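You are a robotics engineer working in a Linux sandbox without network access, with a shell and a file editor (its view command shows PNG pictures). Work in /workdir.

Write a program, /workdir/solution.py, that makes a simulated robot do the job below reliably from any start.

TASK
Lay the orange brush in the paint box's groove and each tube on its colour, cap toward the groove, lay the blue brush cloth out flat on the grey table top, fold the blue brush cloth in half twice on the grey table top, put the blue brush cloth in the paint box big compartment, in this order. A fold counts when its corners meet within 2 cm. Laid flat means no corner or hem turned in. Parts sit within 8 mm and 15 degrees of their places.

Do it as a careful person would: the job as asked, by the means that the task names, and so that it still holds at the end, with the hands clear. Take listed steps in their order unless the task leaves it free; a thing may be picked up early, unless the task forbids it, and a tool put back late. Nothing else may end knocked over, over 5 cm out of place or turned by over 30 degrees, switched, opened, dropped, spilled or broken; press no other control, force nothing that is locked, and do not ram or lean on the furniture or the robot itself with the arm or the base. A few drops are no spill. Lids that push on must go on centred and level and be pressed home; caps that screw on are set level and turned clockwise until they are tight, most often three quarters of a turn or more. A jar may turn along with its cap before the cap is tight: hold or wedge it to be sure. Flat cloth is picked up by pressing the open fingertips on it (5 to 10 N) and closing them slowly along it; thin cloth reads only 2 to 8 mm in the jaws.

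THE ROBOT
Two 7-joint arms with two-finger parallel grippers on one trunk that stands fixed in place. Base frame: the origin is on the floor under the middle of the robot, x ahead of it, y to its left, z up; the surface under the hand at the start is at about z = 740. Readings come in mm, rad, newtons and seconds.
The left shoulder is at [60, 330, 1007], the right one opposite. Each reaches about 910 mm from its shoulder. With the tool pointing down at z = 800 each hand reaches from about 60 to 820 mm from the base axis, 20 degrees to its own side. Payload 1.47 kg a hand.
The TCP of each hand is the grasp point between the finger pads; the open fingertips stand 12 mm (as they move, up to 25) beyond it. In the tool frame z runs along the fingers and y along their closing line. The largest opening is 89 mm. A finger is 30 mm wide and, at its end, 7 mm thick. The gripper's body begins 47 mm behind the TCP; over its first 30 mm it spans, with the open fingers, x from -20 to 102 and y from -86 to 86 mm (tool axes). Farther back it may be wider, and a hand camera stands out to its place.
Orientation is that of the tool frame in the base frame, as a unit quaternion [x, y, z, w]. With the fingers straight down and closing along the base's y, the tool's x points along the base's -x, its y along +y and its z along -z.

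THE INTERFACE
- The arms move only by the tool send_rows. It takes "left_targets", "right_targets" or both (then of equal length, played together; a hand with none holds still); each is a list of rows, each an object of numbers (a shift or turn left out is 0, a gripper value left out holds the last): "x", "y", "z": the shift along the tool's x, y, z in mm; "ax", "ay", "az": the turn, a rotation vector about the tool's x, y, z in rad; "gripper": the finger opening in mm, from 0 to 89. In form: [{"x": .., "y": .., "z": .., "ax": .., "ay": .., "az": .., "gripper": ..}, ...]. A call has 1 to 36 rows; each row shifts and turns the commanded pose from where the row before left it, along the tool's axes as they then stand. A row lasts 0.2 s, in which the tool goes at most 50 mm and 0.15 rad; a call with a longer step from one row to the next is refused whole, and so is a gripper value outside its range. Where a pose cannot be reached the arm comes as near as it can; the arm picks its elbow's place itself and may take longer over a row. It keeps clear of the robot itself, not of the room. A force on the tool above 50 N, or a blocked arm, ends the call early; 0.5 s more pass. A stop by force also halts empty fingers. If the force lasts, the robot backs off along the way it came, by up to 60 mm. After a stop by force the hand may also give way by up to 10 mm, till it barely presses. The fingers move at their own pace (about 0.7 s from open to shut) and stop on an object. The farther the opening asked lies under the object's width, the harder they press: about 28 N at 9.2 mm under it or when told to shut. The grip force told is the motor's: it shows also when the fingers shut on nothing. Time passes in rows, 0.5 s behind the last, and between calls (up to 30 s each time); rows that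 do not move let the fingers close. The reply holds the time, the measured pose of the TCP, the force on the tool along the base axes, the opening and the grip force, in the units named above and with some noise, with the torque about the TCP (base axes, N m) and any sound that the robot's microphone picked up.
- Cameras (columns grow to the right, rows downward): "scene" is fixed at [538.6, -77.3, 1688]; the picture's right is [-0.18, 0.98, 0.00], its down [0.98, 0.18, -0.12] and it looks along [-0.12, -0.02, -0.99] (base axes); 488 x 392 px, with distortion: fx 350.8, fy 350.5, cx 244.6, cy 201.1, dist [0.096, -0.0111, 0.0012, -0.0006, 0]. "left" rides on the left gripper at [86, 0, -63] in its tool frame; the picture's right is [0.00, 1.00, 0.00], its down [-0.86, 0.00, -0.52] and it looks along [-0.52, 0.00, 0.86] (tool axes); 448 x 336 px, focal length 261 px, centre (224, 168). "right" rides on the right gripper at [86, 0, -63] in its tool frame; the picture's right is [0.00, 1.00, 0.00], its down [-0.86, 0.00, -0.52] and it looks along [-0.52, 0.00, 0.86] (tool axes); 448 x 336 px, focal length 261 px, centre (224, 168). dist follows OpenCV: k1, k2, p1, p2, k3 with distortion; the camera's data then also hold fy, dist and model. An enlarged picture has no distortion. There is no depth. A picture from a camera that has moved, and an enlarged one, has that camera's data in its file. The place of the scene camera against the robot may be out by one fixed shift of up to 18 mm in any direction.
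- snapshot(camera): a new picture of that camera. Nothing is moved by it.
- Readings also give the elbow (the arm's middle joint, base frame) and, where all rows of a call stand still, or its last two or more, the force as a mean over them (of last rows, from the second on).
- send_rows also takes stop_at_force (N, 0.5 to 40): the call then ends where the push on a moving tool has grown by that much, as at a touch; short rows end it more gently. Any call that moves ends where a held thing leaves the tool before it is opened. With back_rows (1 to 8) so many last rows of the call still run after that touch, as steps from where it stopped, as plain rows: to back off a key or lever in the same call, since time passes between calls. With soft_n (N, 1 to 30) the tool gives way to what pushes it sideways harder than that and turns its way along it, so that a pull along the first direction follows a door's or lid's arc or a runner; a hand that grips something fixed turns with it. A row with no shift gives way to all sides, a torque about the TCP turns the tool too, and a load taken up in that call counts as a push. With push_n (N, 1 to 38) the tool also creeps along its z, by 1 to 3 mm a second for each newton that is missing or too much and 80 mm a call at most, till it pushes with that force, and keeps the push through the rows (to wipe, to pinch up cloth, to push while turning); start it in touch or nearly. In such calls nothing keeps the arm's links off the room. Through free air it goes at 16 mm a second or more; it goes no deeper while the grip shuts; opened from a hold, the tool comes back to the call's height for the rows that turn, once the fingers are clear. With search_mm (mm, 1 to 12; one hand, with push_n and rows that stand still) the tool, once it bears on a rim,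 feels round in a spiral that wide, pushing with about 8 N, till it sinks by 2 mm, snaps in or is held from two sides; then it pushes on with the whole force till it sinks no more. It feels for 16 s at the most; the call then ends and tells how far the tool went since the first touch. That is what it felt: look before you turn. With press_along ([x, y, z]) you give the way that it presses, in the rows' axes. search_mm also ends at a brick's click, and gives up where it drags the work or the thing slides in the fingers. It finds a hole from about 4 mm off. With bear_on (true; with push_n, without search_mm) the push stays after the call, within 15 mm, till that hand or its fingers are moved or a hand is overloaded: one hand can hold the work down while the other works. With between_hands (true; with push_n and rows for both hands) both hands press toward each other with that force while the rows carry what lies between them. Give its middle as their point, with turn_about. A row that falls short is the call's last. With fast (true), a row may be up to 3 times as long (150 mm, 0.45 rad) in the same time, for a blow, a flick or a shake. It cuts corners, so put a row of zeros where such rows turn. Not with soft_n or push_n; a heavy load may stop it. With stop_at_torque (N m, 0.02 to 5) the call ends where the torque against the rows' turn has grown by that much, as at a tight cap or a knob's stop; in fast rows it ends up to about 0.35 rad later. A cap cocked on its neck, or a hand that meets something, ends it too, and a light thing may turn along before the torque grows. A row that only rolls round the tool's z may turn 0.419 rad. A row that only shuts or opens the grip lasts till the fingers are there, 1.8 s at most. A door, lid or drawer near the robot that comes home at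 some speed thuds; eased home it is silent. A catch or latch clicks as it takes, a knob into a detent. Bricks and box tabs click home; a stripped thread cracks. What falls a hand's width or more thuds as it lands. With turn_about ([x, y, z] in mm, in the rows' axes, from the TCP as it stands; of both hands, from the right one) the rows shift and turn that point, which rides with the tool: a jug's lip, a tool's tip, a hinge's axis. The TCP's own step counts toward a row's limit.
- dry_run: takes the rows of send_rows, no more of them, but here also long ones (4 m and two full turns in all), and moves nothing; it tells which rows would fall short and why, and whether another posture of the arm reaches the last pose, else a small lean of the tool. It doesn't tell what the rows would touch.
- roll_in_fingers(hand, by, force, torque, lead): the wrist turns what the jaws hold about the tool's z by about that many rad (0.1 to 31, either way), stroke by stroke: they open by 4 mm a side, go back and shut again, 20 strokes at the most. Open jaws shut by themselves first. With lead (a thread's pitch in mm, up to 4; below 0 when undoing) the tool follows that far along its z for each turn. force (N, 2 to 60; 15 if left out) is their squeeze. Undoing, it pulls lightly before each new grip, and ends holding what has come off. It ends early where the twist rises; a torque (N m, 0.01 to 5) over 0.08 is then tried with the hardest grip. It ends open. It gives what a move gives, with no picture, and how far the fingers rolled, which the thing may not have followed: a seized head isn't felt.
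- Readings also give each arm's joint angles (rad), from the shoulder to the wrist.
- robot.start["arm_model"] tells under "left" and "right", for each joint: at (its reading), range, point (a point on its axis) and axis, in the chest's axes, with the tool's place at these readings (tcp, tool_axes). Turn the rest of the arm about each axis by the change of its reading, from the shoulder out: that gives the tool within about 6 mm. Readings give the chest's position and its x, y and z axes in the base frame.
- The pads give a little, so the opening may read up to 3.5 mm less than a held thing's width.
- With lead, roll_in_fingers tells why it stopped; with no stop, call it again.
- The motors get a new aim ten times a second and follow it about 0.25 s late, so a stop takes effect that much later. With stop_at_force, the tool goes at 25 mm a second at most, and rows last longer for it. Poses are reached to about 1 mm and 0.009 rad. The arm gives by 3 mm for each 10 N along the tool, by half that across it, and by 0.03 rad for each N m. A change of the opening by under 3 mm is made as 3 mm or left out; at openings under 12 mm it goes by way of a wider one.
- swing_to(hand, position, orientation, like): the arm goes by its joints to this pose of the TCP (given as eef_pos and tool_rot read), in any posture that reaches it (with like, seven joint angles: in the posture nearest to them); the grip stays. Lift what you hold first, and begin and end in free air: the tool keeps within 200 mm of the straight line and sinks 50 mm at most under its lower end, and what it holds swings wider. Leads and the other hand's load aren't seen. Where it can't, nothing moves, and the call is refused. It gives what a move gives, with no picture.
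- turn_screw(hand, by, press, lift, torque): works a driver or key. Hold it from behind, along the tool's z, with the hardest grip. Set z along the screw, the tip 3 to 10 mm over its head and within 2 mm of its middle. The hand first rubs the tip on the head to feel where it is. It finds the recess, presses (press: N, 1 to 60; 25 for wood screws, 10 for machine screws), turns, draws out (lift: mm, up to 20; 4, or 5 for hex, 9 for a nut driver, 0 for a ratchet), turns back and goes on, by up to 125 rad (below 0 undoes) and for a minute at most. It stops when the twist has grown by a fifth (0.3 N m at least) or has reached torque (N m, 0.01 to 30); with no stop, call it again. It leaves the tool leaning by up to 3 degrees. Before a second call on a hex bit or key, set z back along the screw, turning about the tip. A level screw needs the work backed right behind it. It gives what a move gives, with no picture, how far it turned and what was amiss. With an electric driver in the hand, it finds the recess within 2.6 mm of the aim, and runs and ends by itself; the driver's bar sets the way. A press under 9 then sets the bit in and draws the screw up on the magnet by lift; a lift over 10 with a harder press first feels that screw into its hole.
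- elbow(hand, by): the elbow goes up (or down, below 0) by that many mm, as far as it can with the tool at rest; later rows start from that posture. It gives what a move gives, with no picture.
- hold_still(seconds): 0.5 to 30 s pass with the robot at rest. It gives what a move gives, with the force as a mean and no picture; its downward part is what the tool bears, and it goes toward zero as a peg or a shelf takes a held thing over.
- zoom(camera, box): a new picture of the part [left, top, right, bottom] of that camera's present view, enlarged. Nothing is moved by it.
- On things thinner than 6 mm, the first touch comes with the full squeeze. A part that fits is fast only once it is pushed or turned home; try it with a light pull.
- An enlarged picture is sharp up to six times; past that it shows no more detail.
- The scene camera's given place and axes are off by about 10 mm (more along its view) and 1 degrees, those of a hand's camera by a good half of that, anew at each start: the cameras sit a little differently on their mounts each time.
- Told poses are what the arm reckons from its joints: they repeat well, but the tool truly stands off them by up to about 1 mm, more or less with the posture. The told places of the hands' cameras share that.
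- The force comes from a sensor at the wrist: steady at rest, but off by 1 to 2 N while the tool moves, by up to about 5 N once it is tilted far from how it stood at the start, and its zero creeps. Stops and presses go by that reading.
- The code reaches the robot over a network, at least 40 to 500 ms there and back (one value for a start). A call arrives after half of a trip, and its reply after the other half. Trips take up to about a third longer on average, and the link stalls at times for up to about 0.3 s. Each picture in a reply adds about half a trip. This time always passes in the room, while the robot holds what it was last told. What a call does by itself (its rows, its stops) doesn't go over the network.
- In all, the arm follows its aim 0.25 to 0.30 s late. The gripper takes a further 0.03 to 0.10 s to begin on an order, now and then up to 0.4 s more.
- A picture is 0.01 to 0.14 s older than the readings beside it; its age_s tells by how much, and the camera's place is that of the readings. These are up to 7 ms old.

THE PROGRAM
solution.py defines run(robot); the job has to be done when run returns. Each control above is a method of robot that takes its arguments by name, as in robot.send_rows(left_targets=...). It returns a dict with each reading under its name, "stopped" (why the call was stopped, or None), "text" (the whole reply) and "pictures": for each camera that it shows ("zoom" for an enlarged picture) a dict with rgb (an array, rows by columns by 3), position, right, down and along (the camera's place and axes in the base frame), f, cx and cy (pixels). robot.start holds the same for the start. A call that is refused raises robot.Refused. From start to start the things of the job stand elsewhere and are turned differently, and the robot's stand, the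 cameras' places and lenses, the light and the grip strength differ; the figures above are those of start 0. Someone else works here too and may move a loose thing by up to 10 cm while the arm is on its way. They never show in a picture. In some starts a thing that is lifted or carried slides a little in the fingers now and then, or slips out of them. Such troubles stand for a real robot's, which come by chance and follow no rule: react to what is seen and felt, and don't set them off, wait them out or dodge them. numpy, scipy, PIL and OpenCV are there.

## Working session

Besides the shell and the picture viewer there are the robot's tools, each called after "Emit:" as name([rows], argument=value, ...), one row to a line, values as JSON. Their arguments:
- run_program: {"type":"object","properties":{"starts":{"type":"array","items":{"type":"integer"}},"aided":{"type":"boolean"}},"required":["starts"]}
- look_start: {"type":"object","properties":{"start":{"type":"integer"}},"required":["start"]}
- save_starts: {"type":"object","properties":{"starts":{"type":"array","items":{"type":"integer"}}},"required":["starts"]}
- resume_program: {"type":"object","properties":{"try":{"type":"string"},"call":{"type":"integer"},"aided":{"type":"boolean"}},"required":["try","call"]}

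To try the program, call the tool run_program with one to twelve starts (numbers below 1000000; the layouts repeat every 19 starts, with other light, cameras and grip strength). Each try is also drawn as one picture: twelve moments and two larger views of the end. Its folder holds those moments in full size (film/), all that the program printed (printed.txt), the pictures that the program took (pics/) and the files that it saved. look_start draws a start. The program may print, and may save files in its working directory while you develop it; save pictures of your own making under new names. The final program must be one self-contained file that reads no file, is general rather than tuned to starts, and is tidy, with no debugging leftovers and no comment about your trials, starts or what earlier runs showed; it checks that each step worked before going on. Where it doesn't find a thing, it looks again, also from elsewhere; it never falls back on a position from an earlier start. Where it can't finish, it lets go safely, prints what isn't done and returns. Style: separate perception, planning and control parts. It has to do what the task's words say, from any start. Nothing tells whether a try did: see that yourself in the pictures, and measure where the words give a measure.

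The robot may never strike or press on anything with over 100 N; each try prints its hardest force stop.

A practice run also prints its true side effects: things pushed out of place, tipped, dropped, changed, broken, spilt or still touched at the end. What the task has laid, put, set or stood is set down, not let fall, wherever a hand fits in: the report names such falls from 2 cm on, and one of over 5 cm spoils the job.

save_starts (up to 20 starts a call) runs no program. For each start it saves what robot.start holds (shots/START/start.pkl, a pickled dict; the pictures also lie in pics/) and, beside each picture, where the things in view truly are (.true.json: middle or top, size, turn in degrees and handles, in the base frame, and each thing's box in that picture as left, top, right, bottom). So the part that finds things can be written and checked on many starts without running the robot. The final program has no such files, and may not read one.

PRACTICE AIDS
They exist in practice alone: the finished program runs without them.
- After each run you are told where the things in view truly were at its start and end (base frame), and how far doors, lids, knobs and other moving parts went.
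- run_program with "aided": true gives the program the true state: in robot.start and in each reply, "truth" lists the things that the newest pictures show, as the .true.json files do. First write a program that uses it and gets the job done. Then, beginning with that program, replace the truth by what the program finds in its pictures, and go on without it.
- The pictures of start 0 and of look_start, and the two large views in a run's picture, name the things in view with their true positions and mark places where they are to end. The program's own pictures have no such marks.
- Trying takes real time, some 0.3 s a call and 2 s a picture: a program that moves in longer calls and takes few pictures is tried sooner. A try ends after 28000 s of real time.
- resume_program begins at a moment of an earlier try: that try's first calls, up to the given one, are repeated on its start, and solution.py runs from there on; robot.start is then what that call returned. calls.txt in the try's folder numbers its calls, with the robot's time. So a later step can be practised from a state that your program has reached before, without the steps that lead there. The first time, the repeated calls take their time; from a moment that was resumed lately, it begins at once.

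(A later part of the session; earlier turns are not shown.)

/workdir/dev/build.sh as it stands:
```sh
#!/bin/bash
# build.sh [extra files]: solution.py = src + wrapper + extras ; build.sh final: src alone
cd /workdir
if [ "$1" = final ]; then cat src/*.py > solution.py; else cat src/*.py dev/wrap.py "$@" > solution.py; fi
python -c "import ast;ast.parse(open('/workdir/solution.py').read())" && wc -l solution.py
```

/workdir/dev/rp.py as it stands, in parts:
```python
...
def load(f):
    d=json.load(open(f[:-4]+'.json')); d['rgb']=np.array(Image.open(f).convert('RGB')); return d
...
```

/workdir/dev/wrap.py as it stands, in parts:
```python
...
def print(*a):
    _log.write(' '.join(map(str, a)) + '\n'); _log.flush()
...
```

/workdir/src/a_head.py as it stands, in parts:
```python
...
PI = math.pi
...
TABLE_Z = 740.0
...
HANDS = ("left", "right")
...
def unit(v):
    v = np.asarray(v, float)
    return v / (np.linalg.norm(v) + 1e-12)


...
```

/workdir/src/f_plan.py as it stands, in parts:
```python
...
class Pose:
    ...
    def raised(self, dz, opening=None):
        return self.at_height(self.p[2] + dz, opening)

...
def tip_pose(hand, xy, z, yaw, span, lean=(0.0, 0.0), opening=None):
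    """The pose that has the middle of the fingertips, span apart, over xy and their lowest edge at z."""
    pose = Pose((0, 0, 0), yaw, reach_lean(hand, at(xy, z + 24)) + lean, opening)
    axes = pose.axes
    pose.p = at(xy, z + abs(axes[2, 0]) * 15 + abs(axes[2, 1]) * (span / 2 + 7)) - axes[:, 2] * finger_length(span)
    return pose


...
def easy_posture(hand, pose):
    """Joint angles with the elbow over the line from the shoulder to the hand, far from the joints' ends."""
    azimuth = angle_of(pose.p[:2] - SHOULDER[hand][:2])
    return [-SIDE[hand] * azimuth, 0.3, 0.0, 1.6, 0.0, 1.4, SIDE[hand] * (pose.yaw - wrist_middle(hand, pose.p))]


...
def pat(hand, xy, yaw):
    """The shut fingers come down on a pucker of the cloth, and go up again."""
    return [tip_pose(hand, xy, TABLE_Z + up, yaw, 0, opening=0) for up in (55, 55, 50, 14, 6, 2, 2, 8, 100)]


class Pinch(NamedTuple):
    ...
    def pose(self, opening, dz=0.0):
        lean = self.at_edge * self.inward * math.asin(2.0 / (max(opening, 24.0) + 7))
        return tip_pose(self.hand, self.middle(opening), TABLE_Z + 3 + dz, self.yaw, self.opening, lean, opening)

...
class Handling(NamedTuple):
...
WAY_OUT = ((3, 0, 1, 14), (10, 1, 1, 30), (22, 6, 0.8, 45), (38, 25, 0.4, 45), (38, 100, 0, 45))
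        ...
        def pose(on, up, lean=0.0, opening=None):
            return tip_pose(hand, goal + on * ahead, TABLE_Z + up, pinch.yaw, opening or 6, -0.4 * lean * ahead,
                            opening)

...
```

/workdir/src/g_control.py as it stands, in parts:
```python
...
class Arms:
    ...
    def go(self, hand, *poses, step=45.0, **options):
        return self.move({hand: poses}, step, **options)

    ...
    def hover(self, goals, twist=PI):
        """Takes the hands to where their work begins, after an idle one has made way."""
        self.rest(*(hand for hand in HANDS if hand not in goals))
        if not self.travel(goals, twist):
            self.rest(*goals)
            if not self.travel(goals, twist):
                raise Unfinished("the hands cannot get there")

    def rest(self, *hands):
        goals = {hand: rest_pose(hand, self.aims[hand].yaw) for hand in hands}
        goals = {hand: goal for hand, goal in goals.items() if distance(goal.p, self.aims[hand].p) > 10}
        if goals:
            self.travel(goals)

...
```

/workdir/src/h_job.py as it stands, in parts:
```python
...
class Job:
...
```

```bash
cd /workdir && ls shots | head -3 && cat > dev/ik.py <<'EOF'
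import pickle, glob, numpy as np
from scipy.spatial.transform import Rotation
from scipy import optimize
exec(''.join(open(f).read() for f in sorted(glob.glob('/workdir/src/[a-f]*.py'))))
S = pickle.load(open(sorted(glob.glob('/workdir/shots/*/start.pkl'))[0], 'rb'))
M = S['arm_model']
def fk(hand, q):
    m = M[hand]; p = np.array(m['tcp'], float); A = np.array(m['tool_axes'], float).T
    for j, a in list(zip(m['joints'], q))[::-1]:
        R = Rotation.from_rotvec(np.array(j['axis']) * (a - j['at'])).as_matrix(); c = np.array(j['point'], float)
        p = c + R @ (p - c); A = R @ A
    return p + (0, 0, 1007), A
def ik(hand, pose, j3=0.0):
    q0 = np.array(easy_posture(hand, pose))
    def res(q):
        p, A = fk(hand, q)
        return np.r_[p - pose.p, 200 * Rotation.from_matrix(A.T @ pose.axes).as_rotvec(), 200 * (q[2] - j3)]
    r = optimize.least_squares(res, q0); return r.x, r.cost
if __name__ == '__main__':
    np.set_printoptions(precision=2, suppress=True, linewidth=200)
    print(M['right'].keys(), [j['range'] for j in M['right']['joints']])
    print(fk('right', S['right_joint angles'])[0], S['right_eef_pos'])
    for x in (372, 400, 430, 460, 490):
        for up, lean in ((8, 0.4), (8, 0.2), (8, 0), (33, 0.16), (55, 0), (108, 0)):
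            p = tip_pose('right', (x, -285), TABLE_Z + up, -1.5 * PI, 6, (lean, 0))
            q, c = ik('right', p); print(x, up, lean, q, round(c, 2))
EOF
python dev/ik.py
```

```text
0
1
10Traceback (most recent call last):
  File "/workdir/dev/ik.py", line 21, in <module>
    print(M['right'].keys(), [j['range'] for j in M['right']['joints']])
                                                  ~~~~~~~~~~^^^^^^^^^^
KeyError: 'joints'
```

```bash
cd /workdir && python -c "
import pickle
S=pickle.load(open('shots/0/start.pkl','rb'))
print(S['arm_model']['right'])"
```

```text
{'at': [1.46032, -0.46373, -0.85678, 2.04343, -0.34959, 1.42367, -2.42932], 'range': [[-3.05433, 3.05433], [-2.02458, 2.05949], [-3.05433, 3.05433], [-0.05236, 3.15905], [-3.05433, 3.05433], [-1.65806, 3.10669], [-3.05433, 3.05433]], 'point': [[60.0, -330.0, 0.0], [60.0, -330.0, 0.0], [45.6, -460.3, 262.1], [88.4, -434.1, 277.4], [370.2, -225.7, 299.4], [370.2, -225.7, 299.4], [427.8, -176.1, 202.4]], 'axis': [[0.0, 0.0, 1.0], [-0.9939, 0.1102, 0.0], [-0.0493, -0.4446, 0.8944], [-0.5764, 0.744, 0.338], [0.7487, 0.6466, -0.1463], [-0.6537, 0.7568, -0.0008], [0.0007, -0.0004, -1.0]], 'slides': [False, False, False, False, False, False, False], 'tcp': [427.9, -176.1, 52.6], 'tool_axes': [[-1.0, -0.0002, -0.0007], [-0.0002, 1.0, -0.0004], [0.0007, -0.0004, -1.0]]}
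```

```bash
cd /workdir && python - <<'EOF'
s=open('dev/ik.py').read()
s=s.replace("""    for j, a in list(zip(m['joints'], q))[::-1]:
        R = Rotation.from_rotvec(np.array(j['axis']) * (a - j['at'])).as_matrix(); c = np.array(j['point'], float)
""","""    for k in range(6, -1, -1):
        R = Rotation.from_rotvec(unit(m['axis'][k]) * (q[k] - m['at'][k])).as_matrix(); c = np.array(m['point'][k], float)
""").replace("    print(M['right'].keys(), [j['range'] for j in M['right']['joints']])\n","")
open('dev/ik.py','w').write(s)
EOF
python dev/ik.py
```

```text
[ 427.53 -175.89 1059.36] [427.9, -176.0, 1059.5]
372 8 0.4 [ 0.4  -0.08  0.    3.09  0.56 -0.29  1.4 ] 0.0
372 8 0.2 [ 0.11 -0.14 -0.    2.97 -0.2   0.11  1.89] 0.0
372 8 0 [ 0.14 -0.07 -0.    2.8  -0.    0.41  1.71] 0.0
372 33 0.16 [ 0.15 -0.26 -0.    2.94 -0.08  0.3   1.79] 0.0
372 55 0 [ 0.14 -0.24  0.    2.78 -0.    0.61  1.71] 0.0
372 108 0 [ 0.14 -0.39 -0.    2.72 -0.    0.82  1.71] 0.0
400 8 0.4 [ 0.19 -3.07 -0.    4.05 -0.08  1.76  1.74] 0.0
400 8 0.2 [ 0.11 -0.06 -0.    2.88 -0.18  0.12  1.86] 0.0
400 8 0 [ 0.13  0.01 -0.    2.71 -0.    0.43  1.7 ] 0.0
400 33 0.16 [ 0.13 -0.16 -0.    2.85 -0.07  0.3   1.77] 0.0
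400 55 0 [ 0.13 -0.15  0.    2.69 -0.    0.6   1.7 ] 0.0
400 108 0 [ 0.13 -0.29 -0.    2.63 -0.    0.8   1.7 ] 0.0
430 8 0.4 [ 0.31  0.06  0.    2.91  0.53 -0.24  1.34] 0.0
430 8 0.2 [ 0.11  0.02  0.    2.78 -0.15  0.14  1.82] 0.0
430 8 0 [ 0.12  0.09 -0.    2.6  -0.    0.45  1.69] 0.0
430 33 0.16 [ 0.12 -0.07 -0.    2.75 -0.07  0.3   1.75] 0.0
430 55 0 [ 0.12 -0.05  0.    2.58 -0.    0.61  1.69] 0.0
430 108 0 [ 0.12 -0.18  0.    2.53 -0.    0.79  1.69] 0.0
460 8 0.4 [ 0.29  0.12 -0.    2.8   0.61 -0.2   1.25] 0.0
460 8 0.2 [ 0.1   0.1  -0.    2.68 -0.12  0.17  1.79] 0.0
460 8 0 [ 0.11  0.16 -0.    2.5  -0.    0.48  1.68] 0.0
460 33 0.16 [ 0.11  0.02 -0.    2.64 -0.06  0.32  1.74] 0.0
460 55 0 [ 0.11  0.03 -0.    2.48 -0.    0.63  1.68] 0.0
460 108 0 [ 0.11 -0.08 -0.    2.43 -0.    0.8   1.68] 0.0
490 8 0.4 [ 0.34  0.21 -0.    2.63  1.03 -0.15  0.85] 0.02
490 8 0.2 [ 0.1   0.17  0.    2.58 -0.1   0.2   1.77] 0.0
490 8 0 [ 0.1   0.24  0.    2.39 -0.    0.52  1.68] 0.0
490 33 0.16 [ 0.11  0.1  -0.    2.54 -0.05  0.34  1.72] 0.0
490 55 0 [ 0.1   0.12  0.    2.37 -0.    0.65  1.68] 0.0
490 108 0 [ 0.1   0.01  0.    2.32 -0.    0.81  1.68] 0.0
```

```bash
cd /workdir && cat > dev/x15.py <<'EOF'
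def experiment(robot):
    job = Job(robot); A = job.arms; A.rest(*HANDS)
    k0 = {0: -385, 1: -285, 2: -235}[[422.2].__len__() and int(__import__('os').getcwd()[-1]) % 3] if False else None
    ahead = np.array([-1.0, 0]); hang = 163.5; hand = 'right'; yaw = -1.5 * PI
    for y in YS:
      for X, L in VARS:
        run = 655 - X if X < 450 else 200
        goal = np.array([X, y])
        def pose(on, up, lean=0.0, opening=None):
            return tip_pose(hand, goal + on * ahead, TABLE_Z + 6 + up, yaw, opening or 6, -L * lean * ahead, opening)
        A.hover({hand: pose(-60, 110)}, twist=0.9)
        J = []
        def rec(): j = A.reading['right_joint angles']; J.append('%.1f,%.1f,%.1f|%.1f' % (j[0], j[1], j[2], j[5]))
        A.go(hand, pose(-run - 30, hang + 25), pose(-run, hang)); rec()
        A.go(hand, pose(-0.45 * run, 0.45 * hang, 0.5), pose(-18, 14, 1), pose(0, 8, 1), step=14); rec()
        A.go(hand, *[pose(on, 8 + up, lean, o) for on, up, lean, o in WAY_OUT[:-1]], step=12); rec()
        A.go(hand, *[p.raised(6, 0) for p in pat(hand, goal + 4 * ahead, yaw)[:7]], step=12); rec()
        print('RES', y, X, L, *J)
YS = (-285, -235)
VARS = ((410, .4), (410, .2), (440, .4), (440, .3), (440, .2), (440, .1), (470, .4), (470, .25))
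EOF
dev/build.sh dev/x15.py
```

```text
1794 solution.py
```

Emit:
run_program(starts=[3], aided=true)

```text
start 3: the program ran to its end; ended at 281 s after 99 calls; force stops 0; side effects: none; picture: runs/068_start3/film.png
truly, at the start (base frame, mm): white small tube middle [548.0, 296.0, 754.0], turned -90.0 degrees; yellow small tube middle [444.0, 164.0, 754.0], turned 90.0 degrees; red small tube middle [548.0, 164.0, 754.0], turned 90.0 degrees; green small tube middle [444.0, 296.0, 754.0], turned -90.0 degrees; blue small tube middle [496.0, 164.0, 754.0], turned 90.0 degrees; black small tube middle [496.0, 296.0, 754.0], turned -90.0 degrees; orange brush middle [589.0, 230.0, 752.0], turned -90.0 degrees; blue brush cloth middle [763.0, 214.0, 745.0], its own corners [[576.0, 348.0, 747.0], [597.0, 60.0, 741.0], [928.0, 82.0, 741.0], [923.0, 381.0, 741.0]], 99% lying open; grey table top top [573.0, -220.0, 740.0], turned 90.0 degrees; paint box big compartment top [512.0, 230.0, 746.0], turned -90.0 degrees; paint box middle [438.0, 230.0, 753.0], turned -90.0 degrees; canvas key middle [389.0, 469.0, 759.0], turned -180.0 degrees; canvas key middle [337.0, 469.0, 759.0], turned -180.0 degrees; canvas key middle [441.0, 469.0, 759.0], turned -180.0 degrees; canvas key middle [493.0, 469.0, 759.0], turned -180.0 degrees; key rest middle [415.0, 505.0, 748.0], turned -90.0 degrees
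truly, at the end (base frame, mm): white small tube middle [548.0, 296.0, 754.0], turned -90.0 degrees; yellow small tube middle [444.0, 164.0, 754.0], turned 90.0 degrees; red small tube middle [548.0, 164.0, 754.0], turned 90.0 degrees; green small tube middle [444.0, 296.0, 754.0], turned -90.0 degrees; blue small tube middle [496.0, 164.0, 754.0], turned 90.0 degrees; black small tube middle [496.0, 296.0, 754.0], turned -90.0 degrees; orange brush middle [589.0, 230.0, 752.0], turned -90.0 degrees; blue brush cloth middle [763.0, 214.0, 745.0], its own corners [[576.0, 348.0, 747.0], [597.0, 60.0, 741.0], [928.0, 82.0, 741.0], [923.0, 381.0, 741.0]], 99% lying open; grey table top top [573.0, -220.0, 740.0], turned 90.0 degrees; paint box big compartment top [512.0, 230.0, 746.0], turned -90.0 degrees; yellow t-shirt middle [644.0, -380.0, 775.0], its own corners (two of the hem, then the upper outer ends) [[563.0, -376.0, 742.0], [639.0, -357.0, 741.0], [660.0, -478.0, 741.0], [583.0, -307.0, 743.0]], the middle of its top edge [735.0, -433.0, 742.0], 17% lying open; canvas key middle [337.0, 549.0, 759.0], turned 180.0 degrees; canvas key middle [389.0, 549.0, 759.0], turned 180.0 degrees; canvas key middle [337.0, 469.0, 759.0], turned -180.0 degrees; canvas key middle [389.0, 469.0, 759.0], turned -180.0 degrees; canvas key middle [441.0, 549.0, 759.0], turned 180.0 degrees
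```

```bash
cd /workdir && grep -E 'RES|STOP|SHORT|CRASH' runs/068_start3/log.txt
```

```text
RES -285 410 0.4 -0.3,0.5,0.4|1.2 2.0,0.6,-1.5|0.4 2.2,0.7,-1.9|0.7 1.7,0.5,-1.4|0.7
RES -285 410 0.2 -0.0,0.5,0.1|1.2 -0.0,-0.1,0.1|0.1 0.1,-0.2,0.1|0.4 0.0,0.0,0.1|0.4
   SHORT right hand out of reach, approached as far as the arm can: row 1 (row 1: joint 7 at its end (1 is at the shoulder); short by 5.0 mm and 0.017 rad)
RES -285 440 0.4 0.0,0.4,0.1|1.1 -0.4,0.1,0.3|-0.0 -0.4,0.1,0.3|-0.0 -1.3,0.5,1.3|0.6
RES -285 440 0.3 0.1,0.5,0.0|1.2 0.1,0.0,-0.1|0.0 0.3,-0.2,-0.1|0.4 0.3,0.1,-0.2|0.5
RES -285 440 0.2 0.2,0.5,-0.2|1.2 0.3,0.0,-0.2|0.2 0.3,-0.1,-0.2|0.4 0.3,0.1,-0.2|0.4
RES -285 440 0.1 0.2,0.5,-0.2|1.2 0.3,0.1,-0.2|0.3 0.3,-0.1,-0.2|0.5 0.3,0.1,-0.2|0.5
RES -285 470 0.4 0.2,0.5,-0.2|1.2 0.6,0.1,-0.6|-0.2 2.2,0.2,-2.0|0.4 2.2,-0.4,-2.2|0.6
RES -285 470 0.25 0.2,0.5,-0.2|1.2 0.4,0.1,-0.3|0.1 0.4,-0.1,-0.3|0.4 0.4,0.2,-0.2|0.5
RES -235 410 0.4 0.4,0.5,-0.2|1.2 2.1,0.7,-1.5|0.4 2.3,0.8,-1.8|0.7 1.8,0.6,-1.4|0.8
RES -235 410 0.2 0.2,0.5,-0.0|1.2 0.2,-0.0,-0.0|0.2 0.3,-0.2,-0.0|0.4 0.3,0.1,-0.1|0.4
RES -235 440 0.4 0.2,0.5,-0.1|1.2 1.3,0.2,-1.3|-0.2 1.5,-0.4,-1.3|0.6 2.1,-0.5,-1.9|0.7
RES -235 440 0.3 0.2,0.5,-0.1|1.2 0.4,0.0,-0.2|0.1 0.5,-0.1,-0.2|0.4 0.5,0.1,-0.2|0.5
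RES -235 440 0.2 0.3,0.5,-0.2|1.2 0.4,0.0,-0.2|0.2 0.5,-0.1,-0.2|0.4 0.5,0.1,-0.2|0.5
RES -235 440 0.1 0.3,0.5,-0.2|1.2 0.5,0.1,-0.2|0.3 0.5,-0.1,-0.2|0.5 0.5,0.1,-0.2|0.5
RES -235 470 0.4 0.4,0.6,-0.3|1.2 1.0,0.2,-0.9|-0.1 1.4,-0.1,-1.1|0.4 1.2,0.3,-0.9|0.6
RES -235 470 0.25 0.4,0.6,-0.4|1.2 0.7,0.1,-0.5|0.1 0.8,-0.0,-0.5|0.4 0.8,0.2,-0.5|0.5
```

```bash
cd /workdir && cat dev/x13.py | head -40; for d in runs/065_*; do echo -n "${d: -3}: "; grep -E '^RES' $d/log.txt | cut -c5-60 | tr '\n' ';' | cut -c1-700; echo; done
```

```text
def try_pinch(job, tag, inset=24, opening=48, force=7, last=None, lift=8):
    A = job.arms; cloth = job.cloth; ahead = unit(cloth.side(FAR_LEFT) - cloth.side(NEAR_RIGHT)); P = {}; O = {}
    for hand, middle in (('left', cloth.middle(FAR_LEFT)), ('right', cloth.middle(NEAR_RIGHT))):
        O[hand] = -unit(cloth.centre - middle)
        P[hand] = Pinch(hand, middle - inset * O[hand], ahead, jaw_yaw(ahead, SIDE[hand] * 1.5 * PI), opening, False, force, (1.2, OPEN))
    C0 = np.array(_true('blue brush cloth')['own_corners'])[:, :2]; idx = quad_idx(C0); C0 = C0[idx]
    A.hover({h: p.pose(p.opening).at_height(HOVER_Z, p.opening) for h, p in P.items()}, twist=0.9)
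    A.move({h: [p.pose(p.opening, 35)] for h, p in P.items()}, 25)
    A.move({h: [p.pose(p.opening, 4)] for h, p in P.items()}, 12)
    A.grip(P, [None] * 5, push_n=force); t0 = A.reading['time_s']
    n = int(round(opening / 6)) + 1
    if last:
        A.grip(P, np.linspace(opening, 12, n - 2)[1:], push_n=force); A.grip(P, [None] * 4, push_n=last); A.grip(P, [6, 0, 0], push_n=last)
    else:
        A.grip(P, np.r_[np.linspace(opening, 0, n)[1:], 0, 0], push_n=force)
    dt = A.reading['time_s'] - t0; o1 = {h: A.opening(h) for h in P}
    if lift < 8: A.move({h: [A.aims[h].raised(6)] for h in P}, lift); A.move({h: [A.aims[h].raised(11)] for h in P}, 8)
    else: A.move({h: [A.aims[h].raised(15)] for h in P}, 8)
    for h in P:
        v = job.eyes.look(h); cv2.imwrite(f'peek_{tag}{h[0]}.png', v.pic['rgb'][100:250, 124:324, ::-1])
        pickle.dump(dict(pic=v.pic, held=P[h].held, out=O[h], ahead=ahead, mount=job.eyes.mounts[h], balance=job.eyes.balances[h]), open(f'hem_{tag}{h[0]}.pk', 'wb'))
    C = np.array(_true('blue brush cloth')['own_corners'])[:, :2][idx]; D = C - C0
    off = [(np.linalg.norm(C[a] - A.pose(h).p[:2]) - np.linalg.norm(C[b] - A.pose(h).p[:2])) for h, a, b in (('left', 0, 3), ('right', 1, 2))]
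    print('RES', tag, f'dt{dt:.1f}', *[f'{o1[h]:.1f}>{A.opening(h):.1f}' for h in P], 'off', *np.round(off).astype(int), 'lat', *D[:, 1].round().astype(int), 'x', int(cloth.centre[0]))
    A.move({h: [A.aims[h].raised(-8)] for h in P}, 8)
    A.move({h: [p.pose(o, up) for o, up in ((20, 6), (35, 6), (p.opening, 8), (p.opening, 60))] for h, p in P.items()}, 12)
def experiment(robot):
    job = Job(robot); job.survey(); job.uncover(); job.lay_flat()
    V = [('a', {}), ('b', dict(lift=1)), ('c', dict(opening=56, lift=1)), ('d', dict(opening=56, force=5, lift=1)), ('e', dict(opening=64, lift=1)), ('f', dict(opening=56, last=3, lift=1)), ('g', dict(opening=56, inset=17, lift=1))]
    k0 = int(abs(robot.start['left_eef_pos'][2]) * 10) % len(V); goal = folding_place(job.box)
    for k in range(14):
        name, kw = V[(k + k0) % len(V)]
        try_pinch(job, f'{name}{k:02d}', **kw)
        job.see_cloth('right', job.cloth.centre)
        if job.cloth.centre[0] < goal[0] + 186:
            def away(c):
                T = tracks_to_smooth(c); return {h: [t[0], np.array([goal[0] + 363, t[1][1] + goal[1] - c.centre[1]])] for h, t in T.items()}
            job.slide_cloth("right", away, PUSHING_YAWS, 15)
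        else:
            job.slide_cloth("left", partial(tracks_to_spread, goal=goal - (15, 0)), PULLING_YAWS, 20)
304: d00 dt5.0 2.4>2.4 2.4>2.4 off 3 -2 lat 1 -1 2 3 x 444;e01 dt10.1 2.4>2.4 6.8>2.8 off 5 4 lat -1 -2 -9 -7 x 464;f02 dt6.4 2.4>2.4 2.4>2.4 off 5 -3 lat 1 -5 4 5 x 426;g03 dt9.2 2.4>2.4 2.8>2.8 off 4 -4 lat -1 -2 1 4 x 463;a04 dt4.2 2.4>2.4 2.4>2.4 off 4 -3 lat 0 -3 3 3 x 426;b05 dt4.2 2.4>2.4 2.4>2.4 off 3 -2 lat -1 -2 1 5 x 462;c06 dt8.4 2.4>2.4 2.8>2.8 off 5 -2 lat 2 -1 1 1 x 426;d07 dt3.2 2.4>2.4 2.4>2.4 off 4 -1 lat -1 -1 1 4 x 463;e08 dt10.3 5.6>2.4 2.4>2.4 off 2 -2 lat 0 -1 3 3 x 427;f09 dt6.4 2.4>2.4 2.4>2.4 off 4 0 lat 0 -1 2 3 x 463;g10 dt4.6 2.4>2.4 2.4>2.4 off 2 -4 lat 0 -4 3 3 x 425;a11 dt3.5 2.4>2.4 2.4>2.4 off 3 -2 lat -1 -2 0 4 x 464;b12 dt8.0 5.6>2.4 2.4>2.4 off 3 -3 lat -1 -3 

315: f00 dt6.0 2.4>2.4 2.4>2.4 off 5 0 lat 2 -1 1 3 x 460;g01 dt6.2 2.4>2.4 2.4>2.4 off 3 -3 lat -1 -2 0 2 x 482;a02 dt7.7 5.2>2.4 2.4>2.4 off 5 0 lat 2 -4 2 2 x 447;b03 dt8.9 5.6>2.4 2.4>2.4 off 5 -1 lat -1 -1 -1 3 x 483;c04 dt4.2 2.4>2.4 2.4>2.4 off 3 -1 lat 2 -3 2 2 x 447;d05 dt3.5 2.4>2.4 2.4>2.4 off 5 1 lat 0 -1 -1 3 x 483;e06 dt8.2 5.6>2.4 2.4>2.4 off 4 0 lat 2 -3 1 2 x 447;f07 dt6.8 2.4>2.4 2.4>2.4 off 5 0 lat 0 -1 -1 4 x 484;g08 dt9.3 6.0>2.4 2.4>2.4 off 3 -2 lat 1 -3 0 1 x 447;a09 dt8.0 5.6>2.4 2.4>2.4 off 5 -1 lat 0 -2 0 3 x 483;b10 dt9.1 4.8>2.4 2.4>2.4 off 4 0 lat 2 -3 2 3 x 448;c11 dt8.4 4.8>2.4 2.4>2.4 off 4 0 lat 1 0 0 2 x 482;d12 dt3.6 2.4>2.4 2.4>2.4 off 4 0 lat 2 -2 2 2 x 447;e1

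316: d00 dt8.3 5.9>2.3 2.3>2.3 off -6 -5 lat 18 16 1 3 x 461;notflat [304.1 361.9 300.5 347.5];e01 dt4.4 2.7>2.3 2.3>2.3 off -15 -4 lat 17 16 4 5 x 462;f02 dt5.9 2.3>2.3 2.3>2.3 off 3 -1 lat 0 -1 4 4 x 447;g03 dt4.3 2.3>2.3 2.3>2.3 off 1 -4 lat -1 -1 -1 2 x 483;a04 dt9.0 5.1>2.3 2.3>2.3 off 4 -3 lat 0 -3 2 3 x 447;b05 dt9.4 4.7>2.3 2.3>2.3 off 1 -2 lat -1 -1 1 5 x 483;c06 dt9.5 4.7>2.3 2.3>2.3 off 1 -4 lat 1 -3 3 3 x 446;d07 dt3.4 2.3>2.3 2.3>2.3 off 5 -3 lat -1 -2 2 4 x 484;e08 dt10.2 4.7>2.3 2.3>2.3 off 0 -6 lat 1 -3 3 3 x 447;f09 dt10.5 5.9>2.3 2.3>2.3 off -28 0 lat 20 22 3 6 x 482;g10 dt3.8 2.3>2.3 2.3>2.3 off 2 -3 lat -2 -5 1 2 x 446;a11 dt3.2 2.3>2.3 2.3>2.3 off 3 -3 lat 2 1 2 6 x 484;b12 d

322: b00 dt8.9 3.9>2.5 2.5>2.5 off 4 -1 lat 1 -3 2 2 x 465;c01 dt7.9 5.6>2.5 2.5>2.5 off 4 0 lat -1 -2 0 3 x 485;d02 dt4.9 2.5>2.5 2.5>2.5 off 5 -1 lat 3 -1 1 1 x 448;e03 dt10.1 4.8>2.5 2.5>2.5 off 4 -1 lat -1 -2 3 4 x 482;f04 dt6.8 2.5>2.5 2.5>2.5 off 4 -1 lat 0 -4 3 3 x 447;g05 dt7.8 3.6>2.5 2.5>2.5 off 3 -2 lat 0 0 0 2 x 482;a06 dt7.8 4.5>2.5 3.1>3.1 off 3 0 lat 1 -3 4 3 x 448;b07 dt3.2 2.5>2.5 2.5>2.5 off 3 -1 lat 0 -1 -2 2 x 483;c08 dt5.4 2.5>2.5 2.5>2.5 off 5 -2 lat 0 -2 2 3 x 448;d09 dt4.4 2.5>2.5 2.5>2.5 off 5 -1 lat -1 -1 0 4 x 482;e10 dt5.5 2.5>2.5 2.5>2.5 off 5 0 lat 1 -2 1 1 x 448;f11 dt6.6 2.5>2.5 2.5>2.5 off 5 0 lat 0 0 1 3 x 482;g12 dt4.7 2.5>2.5 2.5>2.5 off 2 -1 lat 1 -1 3 3 x 446

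328: e00 dt10.1 4.0>2.3 2.3>2.3 off 3 -3 lat 2 -2 -1 3 x 460;f01 dt6.0 2.3>2.3 2.3>2.3 off 5 -2 lat 0 -2 0 3 x 484;g02 dt9.4 5.6>2.3 2.3>2.3 off 3 -2 lat 0 -4 1 4 x 446;a03 dt9.2 4.8>2.3 2.3>2.3 off 4 -2 lat 1 -1 -1 3 x 482;b04 dt7.8 4.8>2.3 2.3>2.3 off 3 -1 lat -1 -3 1 4 x 447;c05 dt9.3 5.6>2.3 2.3>2.3 off 3 -1 lat -1 -2 2 3 x 483;d06 dt5.5 2.3>2.3 2.3>2.3 off 3 -1 lat 1 -5 1 3 x 445;e07 dt8.6 4.0>2.3 2.3>2.3 off 2 -1 lat -1 -2 0 4 x 483;f08 dt5.6 2.3>2.3 2.3>2.3 off 5 -2 lat 1 -4 1 3 x 446;g09 dt9.7 4.8>2.3 2.3>2.3 off 3 -4 lat 0 -2 0 3 x 484;a10 dt7.9 4.4>2.3 2.3>2.3 off 4 -3 lat 2 -2 1 3 x 447;b11 dt8.7 5.2>2.3 2.3>2.3 off 2 -1 lat 0 -1 1 4 x 482;c12 dt4.7 2.3>2.3 2.3>2.3 off 2 0 lat 1 -3 2 3

343: d00 dt4.7 2.7>2.4 2.4>2.4 off -4 -1 lat 11 6 2 2 x 462;notflat [305.2 363.8 301.9 352.1];e01 dt5.5 2.4>2.4 2.4>2.4 off 2 -5 lat 1 -4 2 2 x 463;f02 dt5.7 2.4>2.4 2.4>2.4 off 2 -4 lat -1 -1 1 2 x 483;g03 dt3.3 2.4>2.4 2.4>2.4 off 1 -5 lat 1 -2 2 2 x 447;a04 dt3.1 2.4>2.4 2.4>2.4 off 1 -4 lat 1 0 1 4 x 482;b05 dt4.3 2.4>2.4 2.4>2.4 off 1 -2 lat 1 -2 3 3 x 447;c06 dt3.3 2.4>2.4 2.4>2.4 off 1 -4 lat -1 -1 -1 2 x 482;d07 dt4.9 2.4>2.4 2.4>2.4 off 3 -3 lat 3 -3 3 2 x 447;e08 dt8.5 5.7>2.4 2.4>2.4 off -1 -2 lat 1 -1 1 4 x 482;f09 dt7.3 2.7>2.4 2.4>2.4 off -14 -3 lat 18 14 5 5 x 445;g10 dt4.7 2.4>2.4 2.4>2.4 off 0 -7 lat -3 -3 -2 2 x 484;a11 dt4.5 2.4>2.4 2.4>2.4 off 4 -4 lat 0 -2 1 1 x 448;b12 dt4.3

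344: g00 dt9.6 2.3>2.3 2.3>2.3 off 2 -2 lat 4 -4 2 1 x 462;a01 dt13.6 4.3>2.3 2.3>2.3 off 3 -1 lat -1 -1 0 4 x 483;b02 dt9.6 2.3>2.3 2.3>2.3 off 2 -2 lat 1 -4 3 3 x 446;c03 dt9.2 2.3>2.3 2.6>2.6 off 2 -2 lat 0 -1 -1 4 x 482;d04 dt18.8 2.3>2.3 2.6>2.6 off 3 -3 lat 2 -3 3 3 x 446;e05 dt5.2 2.3>2.3 2.3>2.3 off 2 2 lat 1 -1 -4 -2 x 483;f06 dt6.4 2.3>2.3 2.3>2.3 off 3 -3 lat 3 0 2 3 x 447;g07 dt9.3 2.3>2.3 2.3>2.3 off 1 -3 lat 0 -1 0 5 x 483;a08 dt4.6 2.3>2.3 2.3>2.3 off 1 -1 lat 3 0 2 2 x 447;b09 dt4.4 2.3>2.3 2.3>2.3 off 3 -3 lat 1 -1 -1 2 x 482;c10 dt9.4 2.6>2.6 2.3>2.3 off 1 -2 lat 2 -1 2 2 x 446;d11 dt13.7 2.3>2.3 2.3>2.3 off 1 -2 lat 1 -1 -1 4 x 482;e12 dt5.4 2.3>2.3 2.3>2.3 off 2 -2 lat 1 -3 2 

347: e00 dt10.2 6.0>2.4 4.3>2.4 off 1 -2 lat 1 -1 0 2 x 460;f01 dt5.6 2.9>2.4 2.4>2.4 off 1 -2 lat 0 -1 0 4 x 483;g02 dt8.0 6.0>2.4 4.8>2.4 off 0 -4 lat 3 -4 0 2 x 447;a03 dt8.8 5.5>2.4 6.0>2.4 off 2 -3 lat 0 -2 4 4 x 482;b04 dt7.6 4.0>2.4 5.2>2.4 off 2 -2 lat 2 -4 2 3 x 447;c05 dt9.6 6.0>2.4 5.2>2.4 off 0 -3 lat 0 -1 2 3 x 483;d06 dt5.2 2.4>2.4 2.4>2.4 off 1 -2 lat 1 -2 2 2 x 446;e07 dt10.0 6.0>2.4 5.2>2.4 off 2 -2 lat 1 0 2 1 x 484;f08 dt5.6 2.4>2.4 2.4>2.4 off 1 -1 lat 2 -2 0 1 x 445;g09 dt9.4 6.0>2.4 5.5>2.4 off 1 -4 lat 0 -1 0 2 x 483;a10 dt8.4 4.8>2.4 4.0>2.4 off 2 -2 lat 2 -2 1 2 x 446;b11 dt8.8 5.5>2.4 2.4>2.4 off 1 -1 lat -1 -2 1 3 x 485;c12 dt9.3 6.0>2.4 5.2>2.4 off 2 -2 lat 1 -3 2 3 x 

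348: g00 dt4.7 2.4>2.4 2.4>2.4 off 5 0 lat 2 -2 -4 -3 x 464;a01 dt3.5 2.4>2.4 2.4>2.4 off 6 -2 lat 0 -1 2 5 x 484;b02 dt7.9 4.8>2.4 2.4>2.4 off 5 -1 lat 0 -1 2 3 x 446;c03 dt9.3 2.4>2.4 5.2>2.4 off 5 -19 lat -2 -4 2 4 x 484;d04 dt8.7 2.4>2.4 5.2>2.4 off 6 -21 lat -1 -4 3 3 x 447;e05 dt8.7 5.2>2.4 6.4>2.4 off 5 -5 lat 2 0 0 3 x 483;f06 dt10.9 2.4>2.4 4.8>2.4 off 7 -25 lat -4 -6 4 4 x 446;g07 dt4.7 2.4>2.4 2.4>2.4 off 6 -1 lat 0 -2 1 3 x 484;a08 dt4.3 2.4>2.4 2.4>2.4 off 7 -3 lat -1 -2 2 3 x 446;b09 dt7.7 5.2>2.4 2.4>2.4 off 6 -4 lat -1 -2 1 5 x 484;c10 dt7.9 2.4>2.4 6.0>2.4 off 4 -28 lat -6 -9 4 4 x 446;d11 dt8.7 2.4>2.4 4.8>2.4 off 6 -20 lat -3 -3 0 3 x 484;e12 dt9.3 3.6>2.4 2.4>2.4 off 6 -5 lat 

360: d00 dt4.6 2.4>2.4 2.4>2.4 off 6 -1 lat 0 -2 3 2 x 464;e01 dt5.5 2.4>2.4 2.8>2.4 off 3 0 lat 0 0 0 3 x 486;f02 dt11.4 2.8>2.8 2.4>2.4 off 6 -2 lat 1 -4 2 1 x 446;g03 dt4.8 2.8>2.8 2.8>2.8 off 5 -1 lat -1 -1 0 3 x 482;a04 dt8.8 6.4>2.4 2.8>2.8 off 5 0 lat -1 -3 3 2 x 447;b05 dt8.8 6.4>2.4 2.8>2.8 off 4 -2 lat -2 -1 0 4 x 482;c06 dt5.2 2.8>2.8 2.8>2.4 off 4 0 lat 1 -2 2 2 x 447;d07 dt9.2 2.8>2.8 2.8>2.8 off 6 -2 lat -2 -1 1 4 x 483;e08 dt10.0 6.0>2.4 2.8>2.8 off 4 0 lat -1 -2 3 3 x 448;f09 dt6.9 2.8>2.4 2.4>2.4 off 6 0 lat -1 -2 0 4 x 482;g10 dt9.8 2.8>2.8 2.8>2.8 off 5 -1 lat 1 -2 3 3 x 447;a11 dt5.0 2.4>2.4 2.8>2.4 off 6 -2 lat -1 -1 0 3 x 483;b12 dt4.2 2.8>2.8 2.8>2.4 off 5 -1 lat -1 -2 2 2 
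```

```bash
cd /workdir && grep -H -E '^RES [abc]' runs/067_*/log.txt | sed 's/runs\/067_start//; s/\/log.txt//' ; ls runs/067_*/peek* ; python - <<'EOF'
import cv2, glob, numpy as np
fs=sorted(glob.glob('/workdir/runs/067_*/peek*.png'))
ims=[cv2.putText(cv2.resize(cv2.imread(f),(320,240),interpolation=cv2.INTER_CUBIC),f[-16:-4],(3,14),0,0.5,(0,255,255),1) for f in fs]
while len(ims)%3: ims.append(0*ims[0])
cv2.imwrite('/workdir/v/a.png',np.vstack([np.hstack(ims[i:i+3]) for i in range(0,len(ims),3)]))
EOF
```

```text
316:RES b00 f1 -5,-2 2,-1 top 759 o5.9>5.9 up 0,-1,14 779
361:RES c00 f1 -4,-9 5,-7 top 758 o3.1>3.1 up -2,-4,18 777
361:RES a01 f1 -5,13 41,14 top 773 o6.8>6.5 up -17,2,2 774
361:RES b02 f1 -7,-4 0,0 top 759 o13.2>13.2 up -9,6,25 755
367:RES b00 f1 -2,-4 11,-3 top 758 o13.6>13.6 up -33,-30,16 741
371:RES c00 f1 -6,-4 3,-2 top 759 o10.7>11.1 up -1,0,11 769
runs/067_start316/peek_b00.png
runs/067_start361/peek_a01.png
runs/067_start361/peek_b02.png
runs/067_start361/peek_c00.png
runs/067_start367/peek_b00.png
runs/067_start371/peek_c00.png
```

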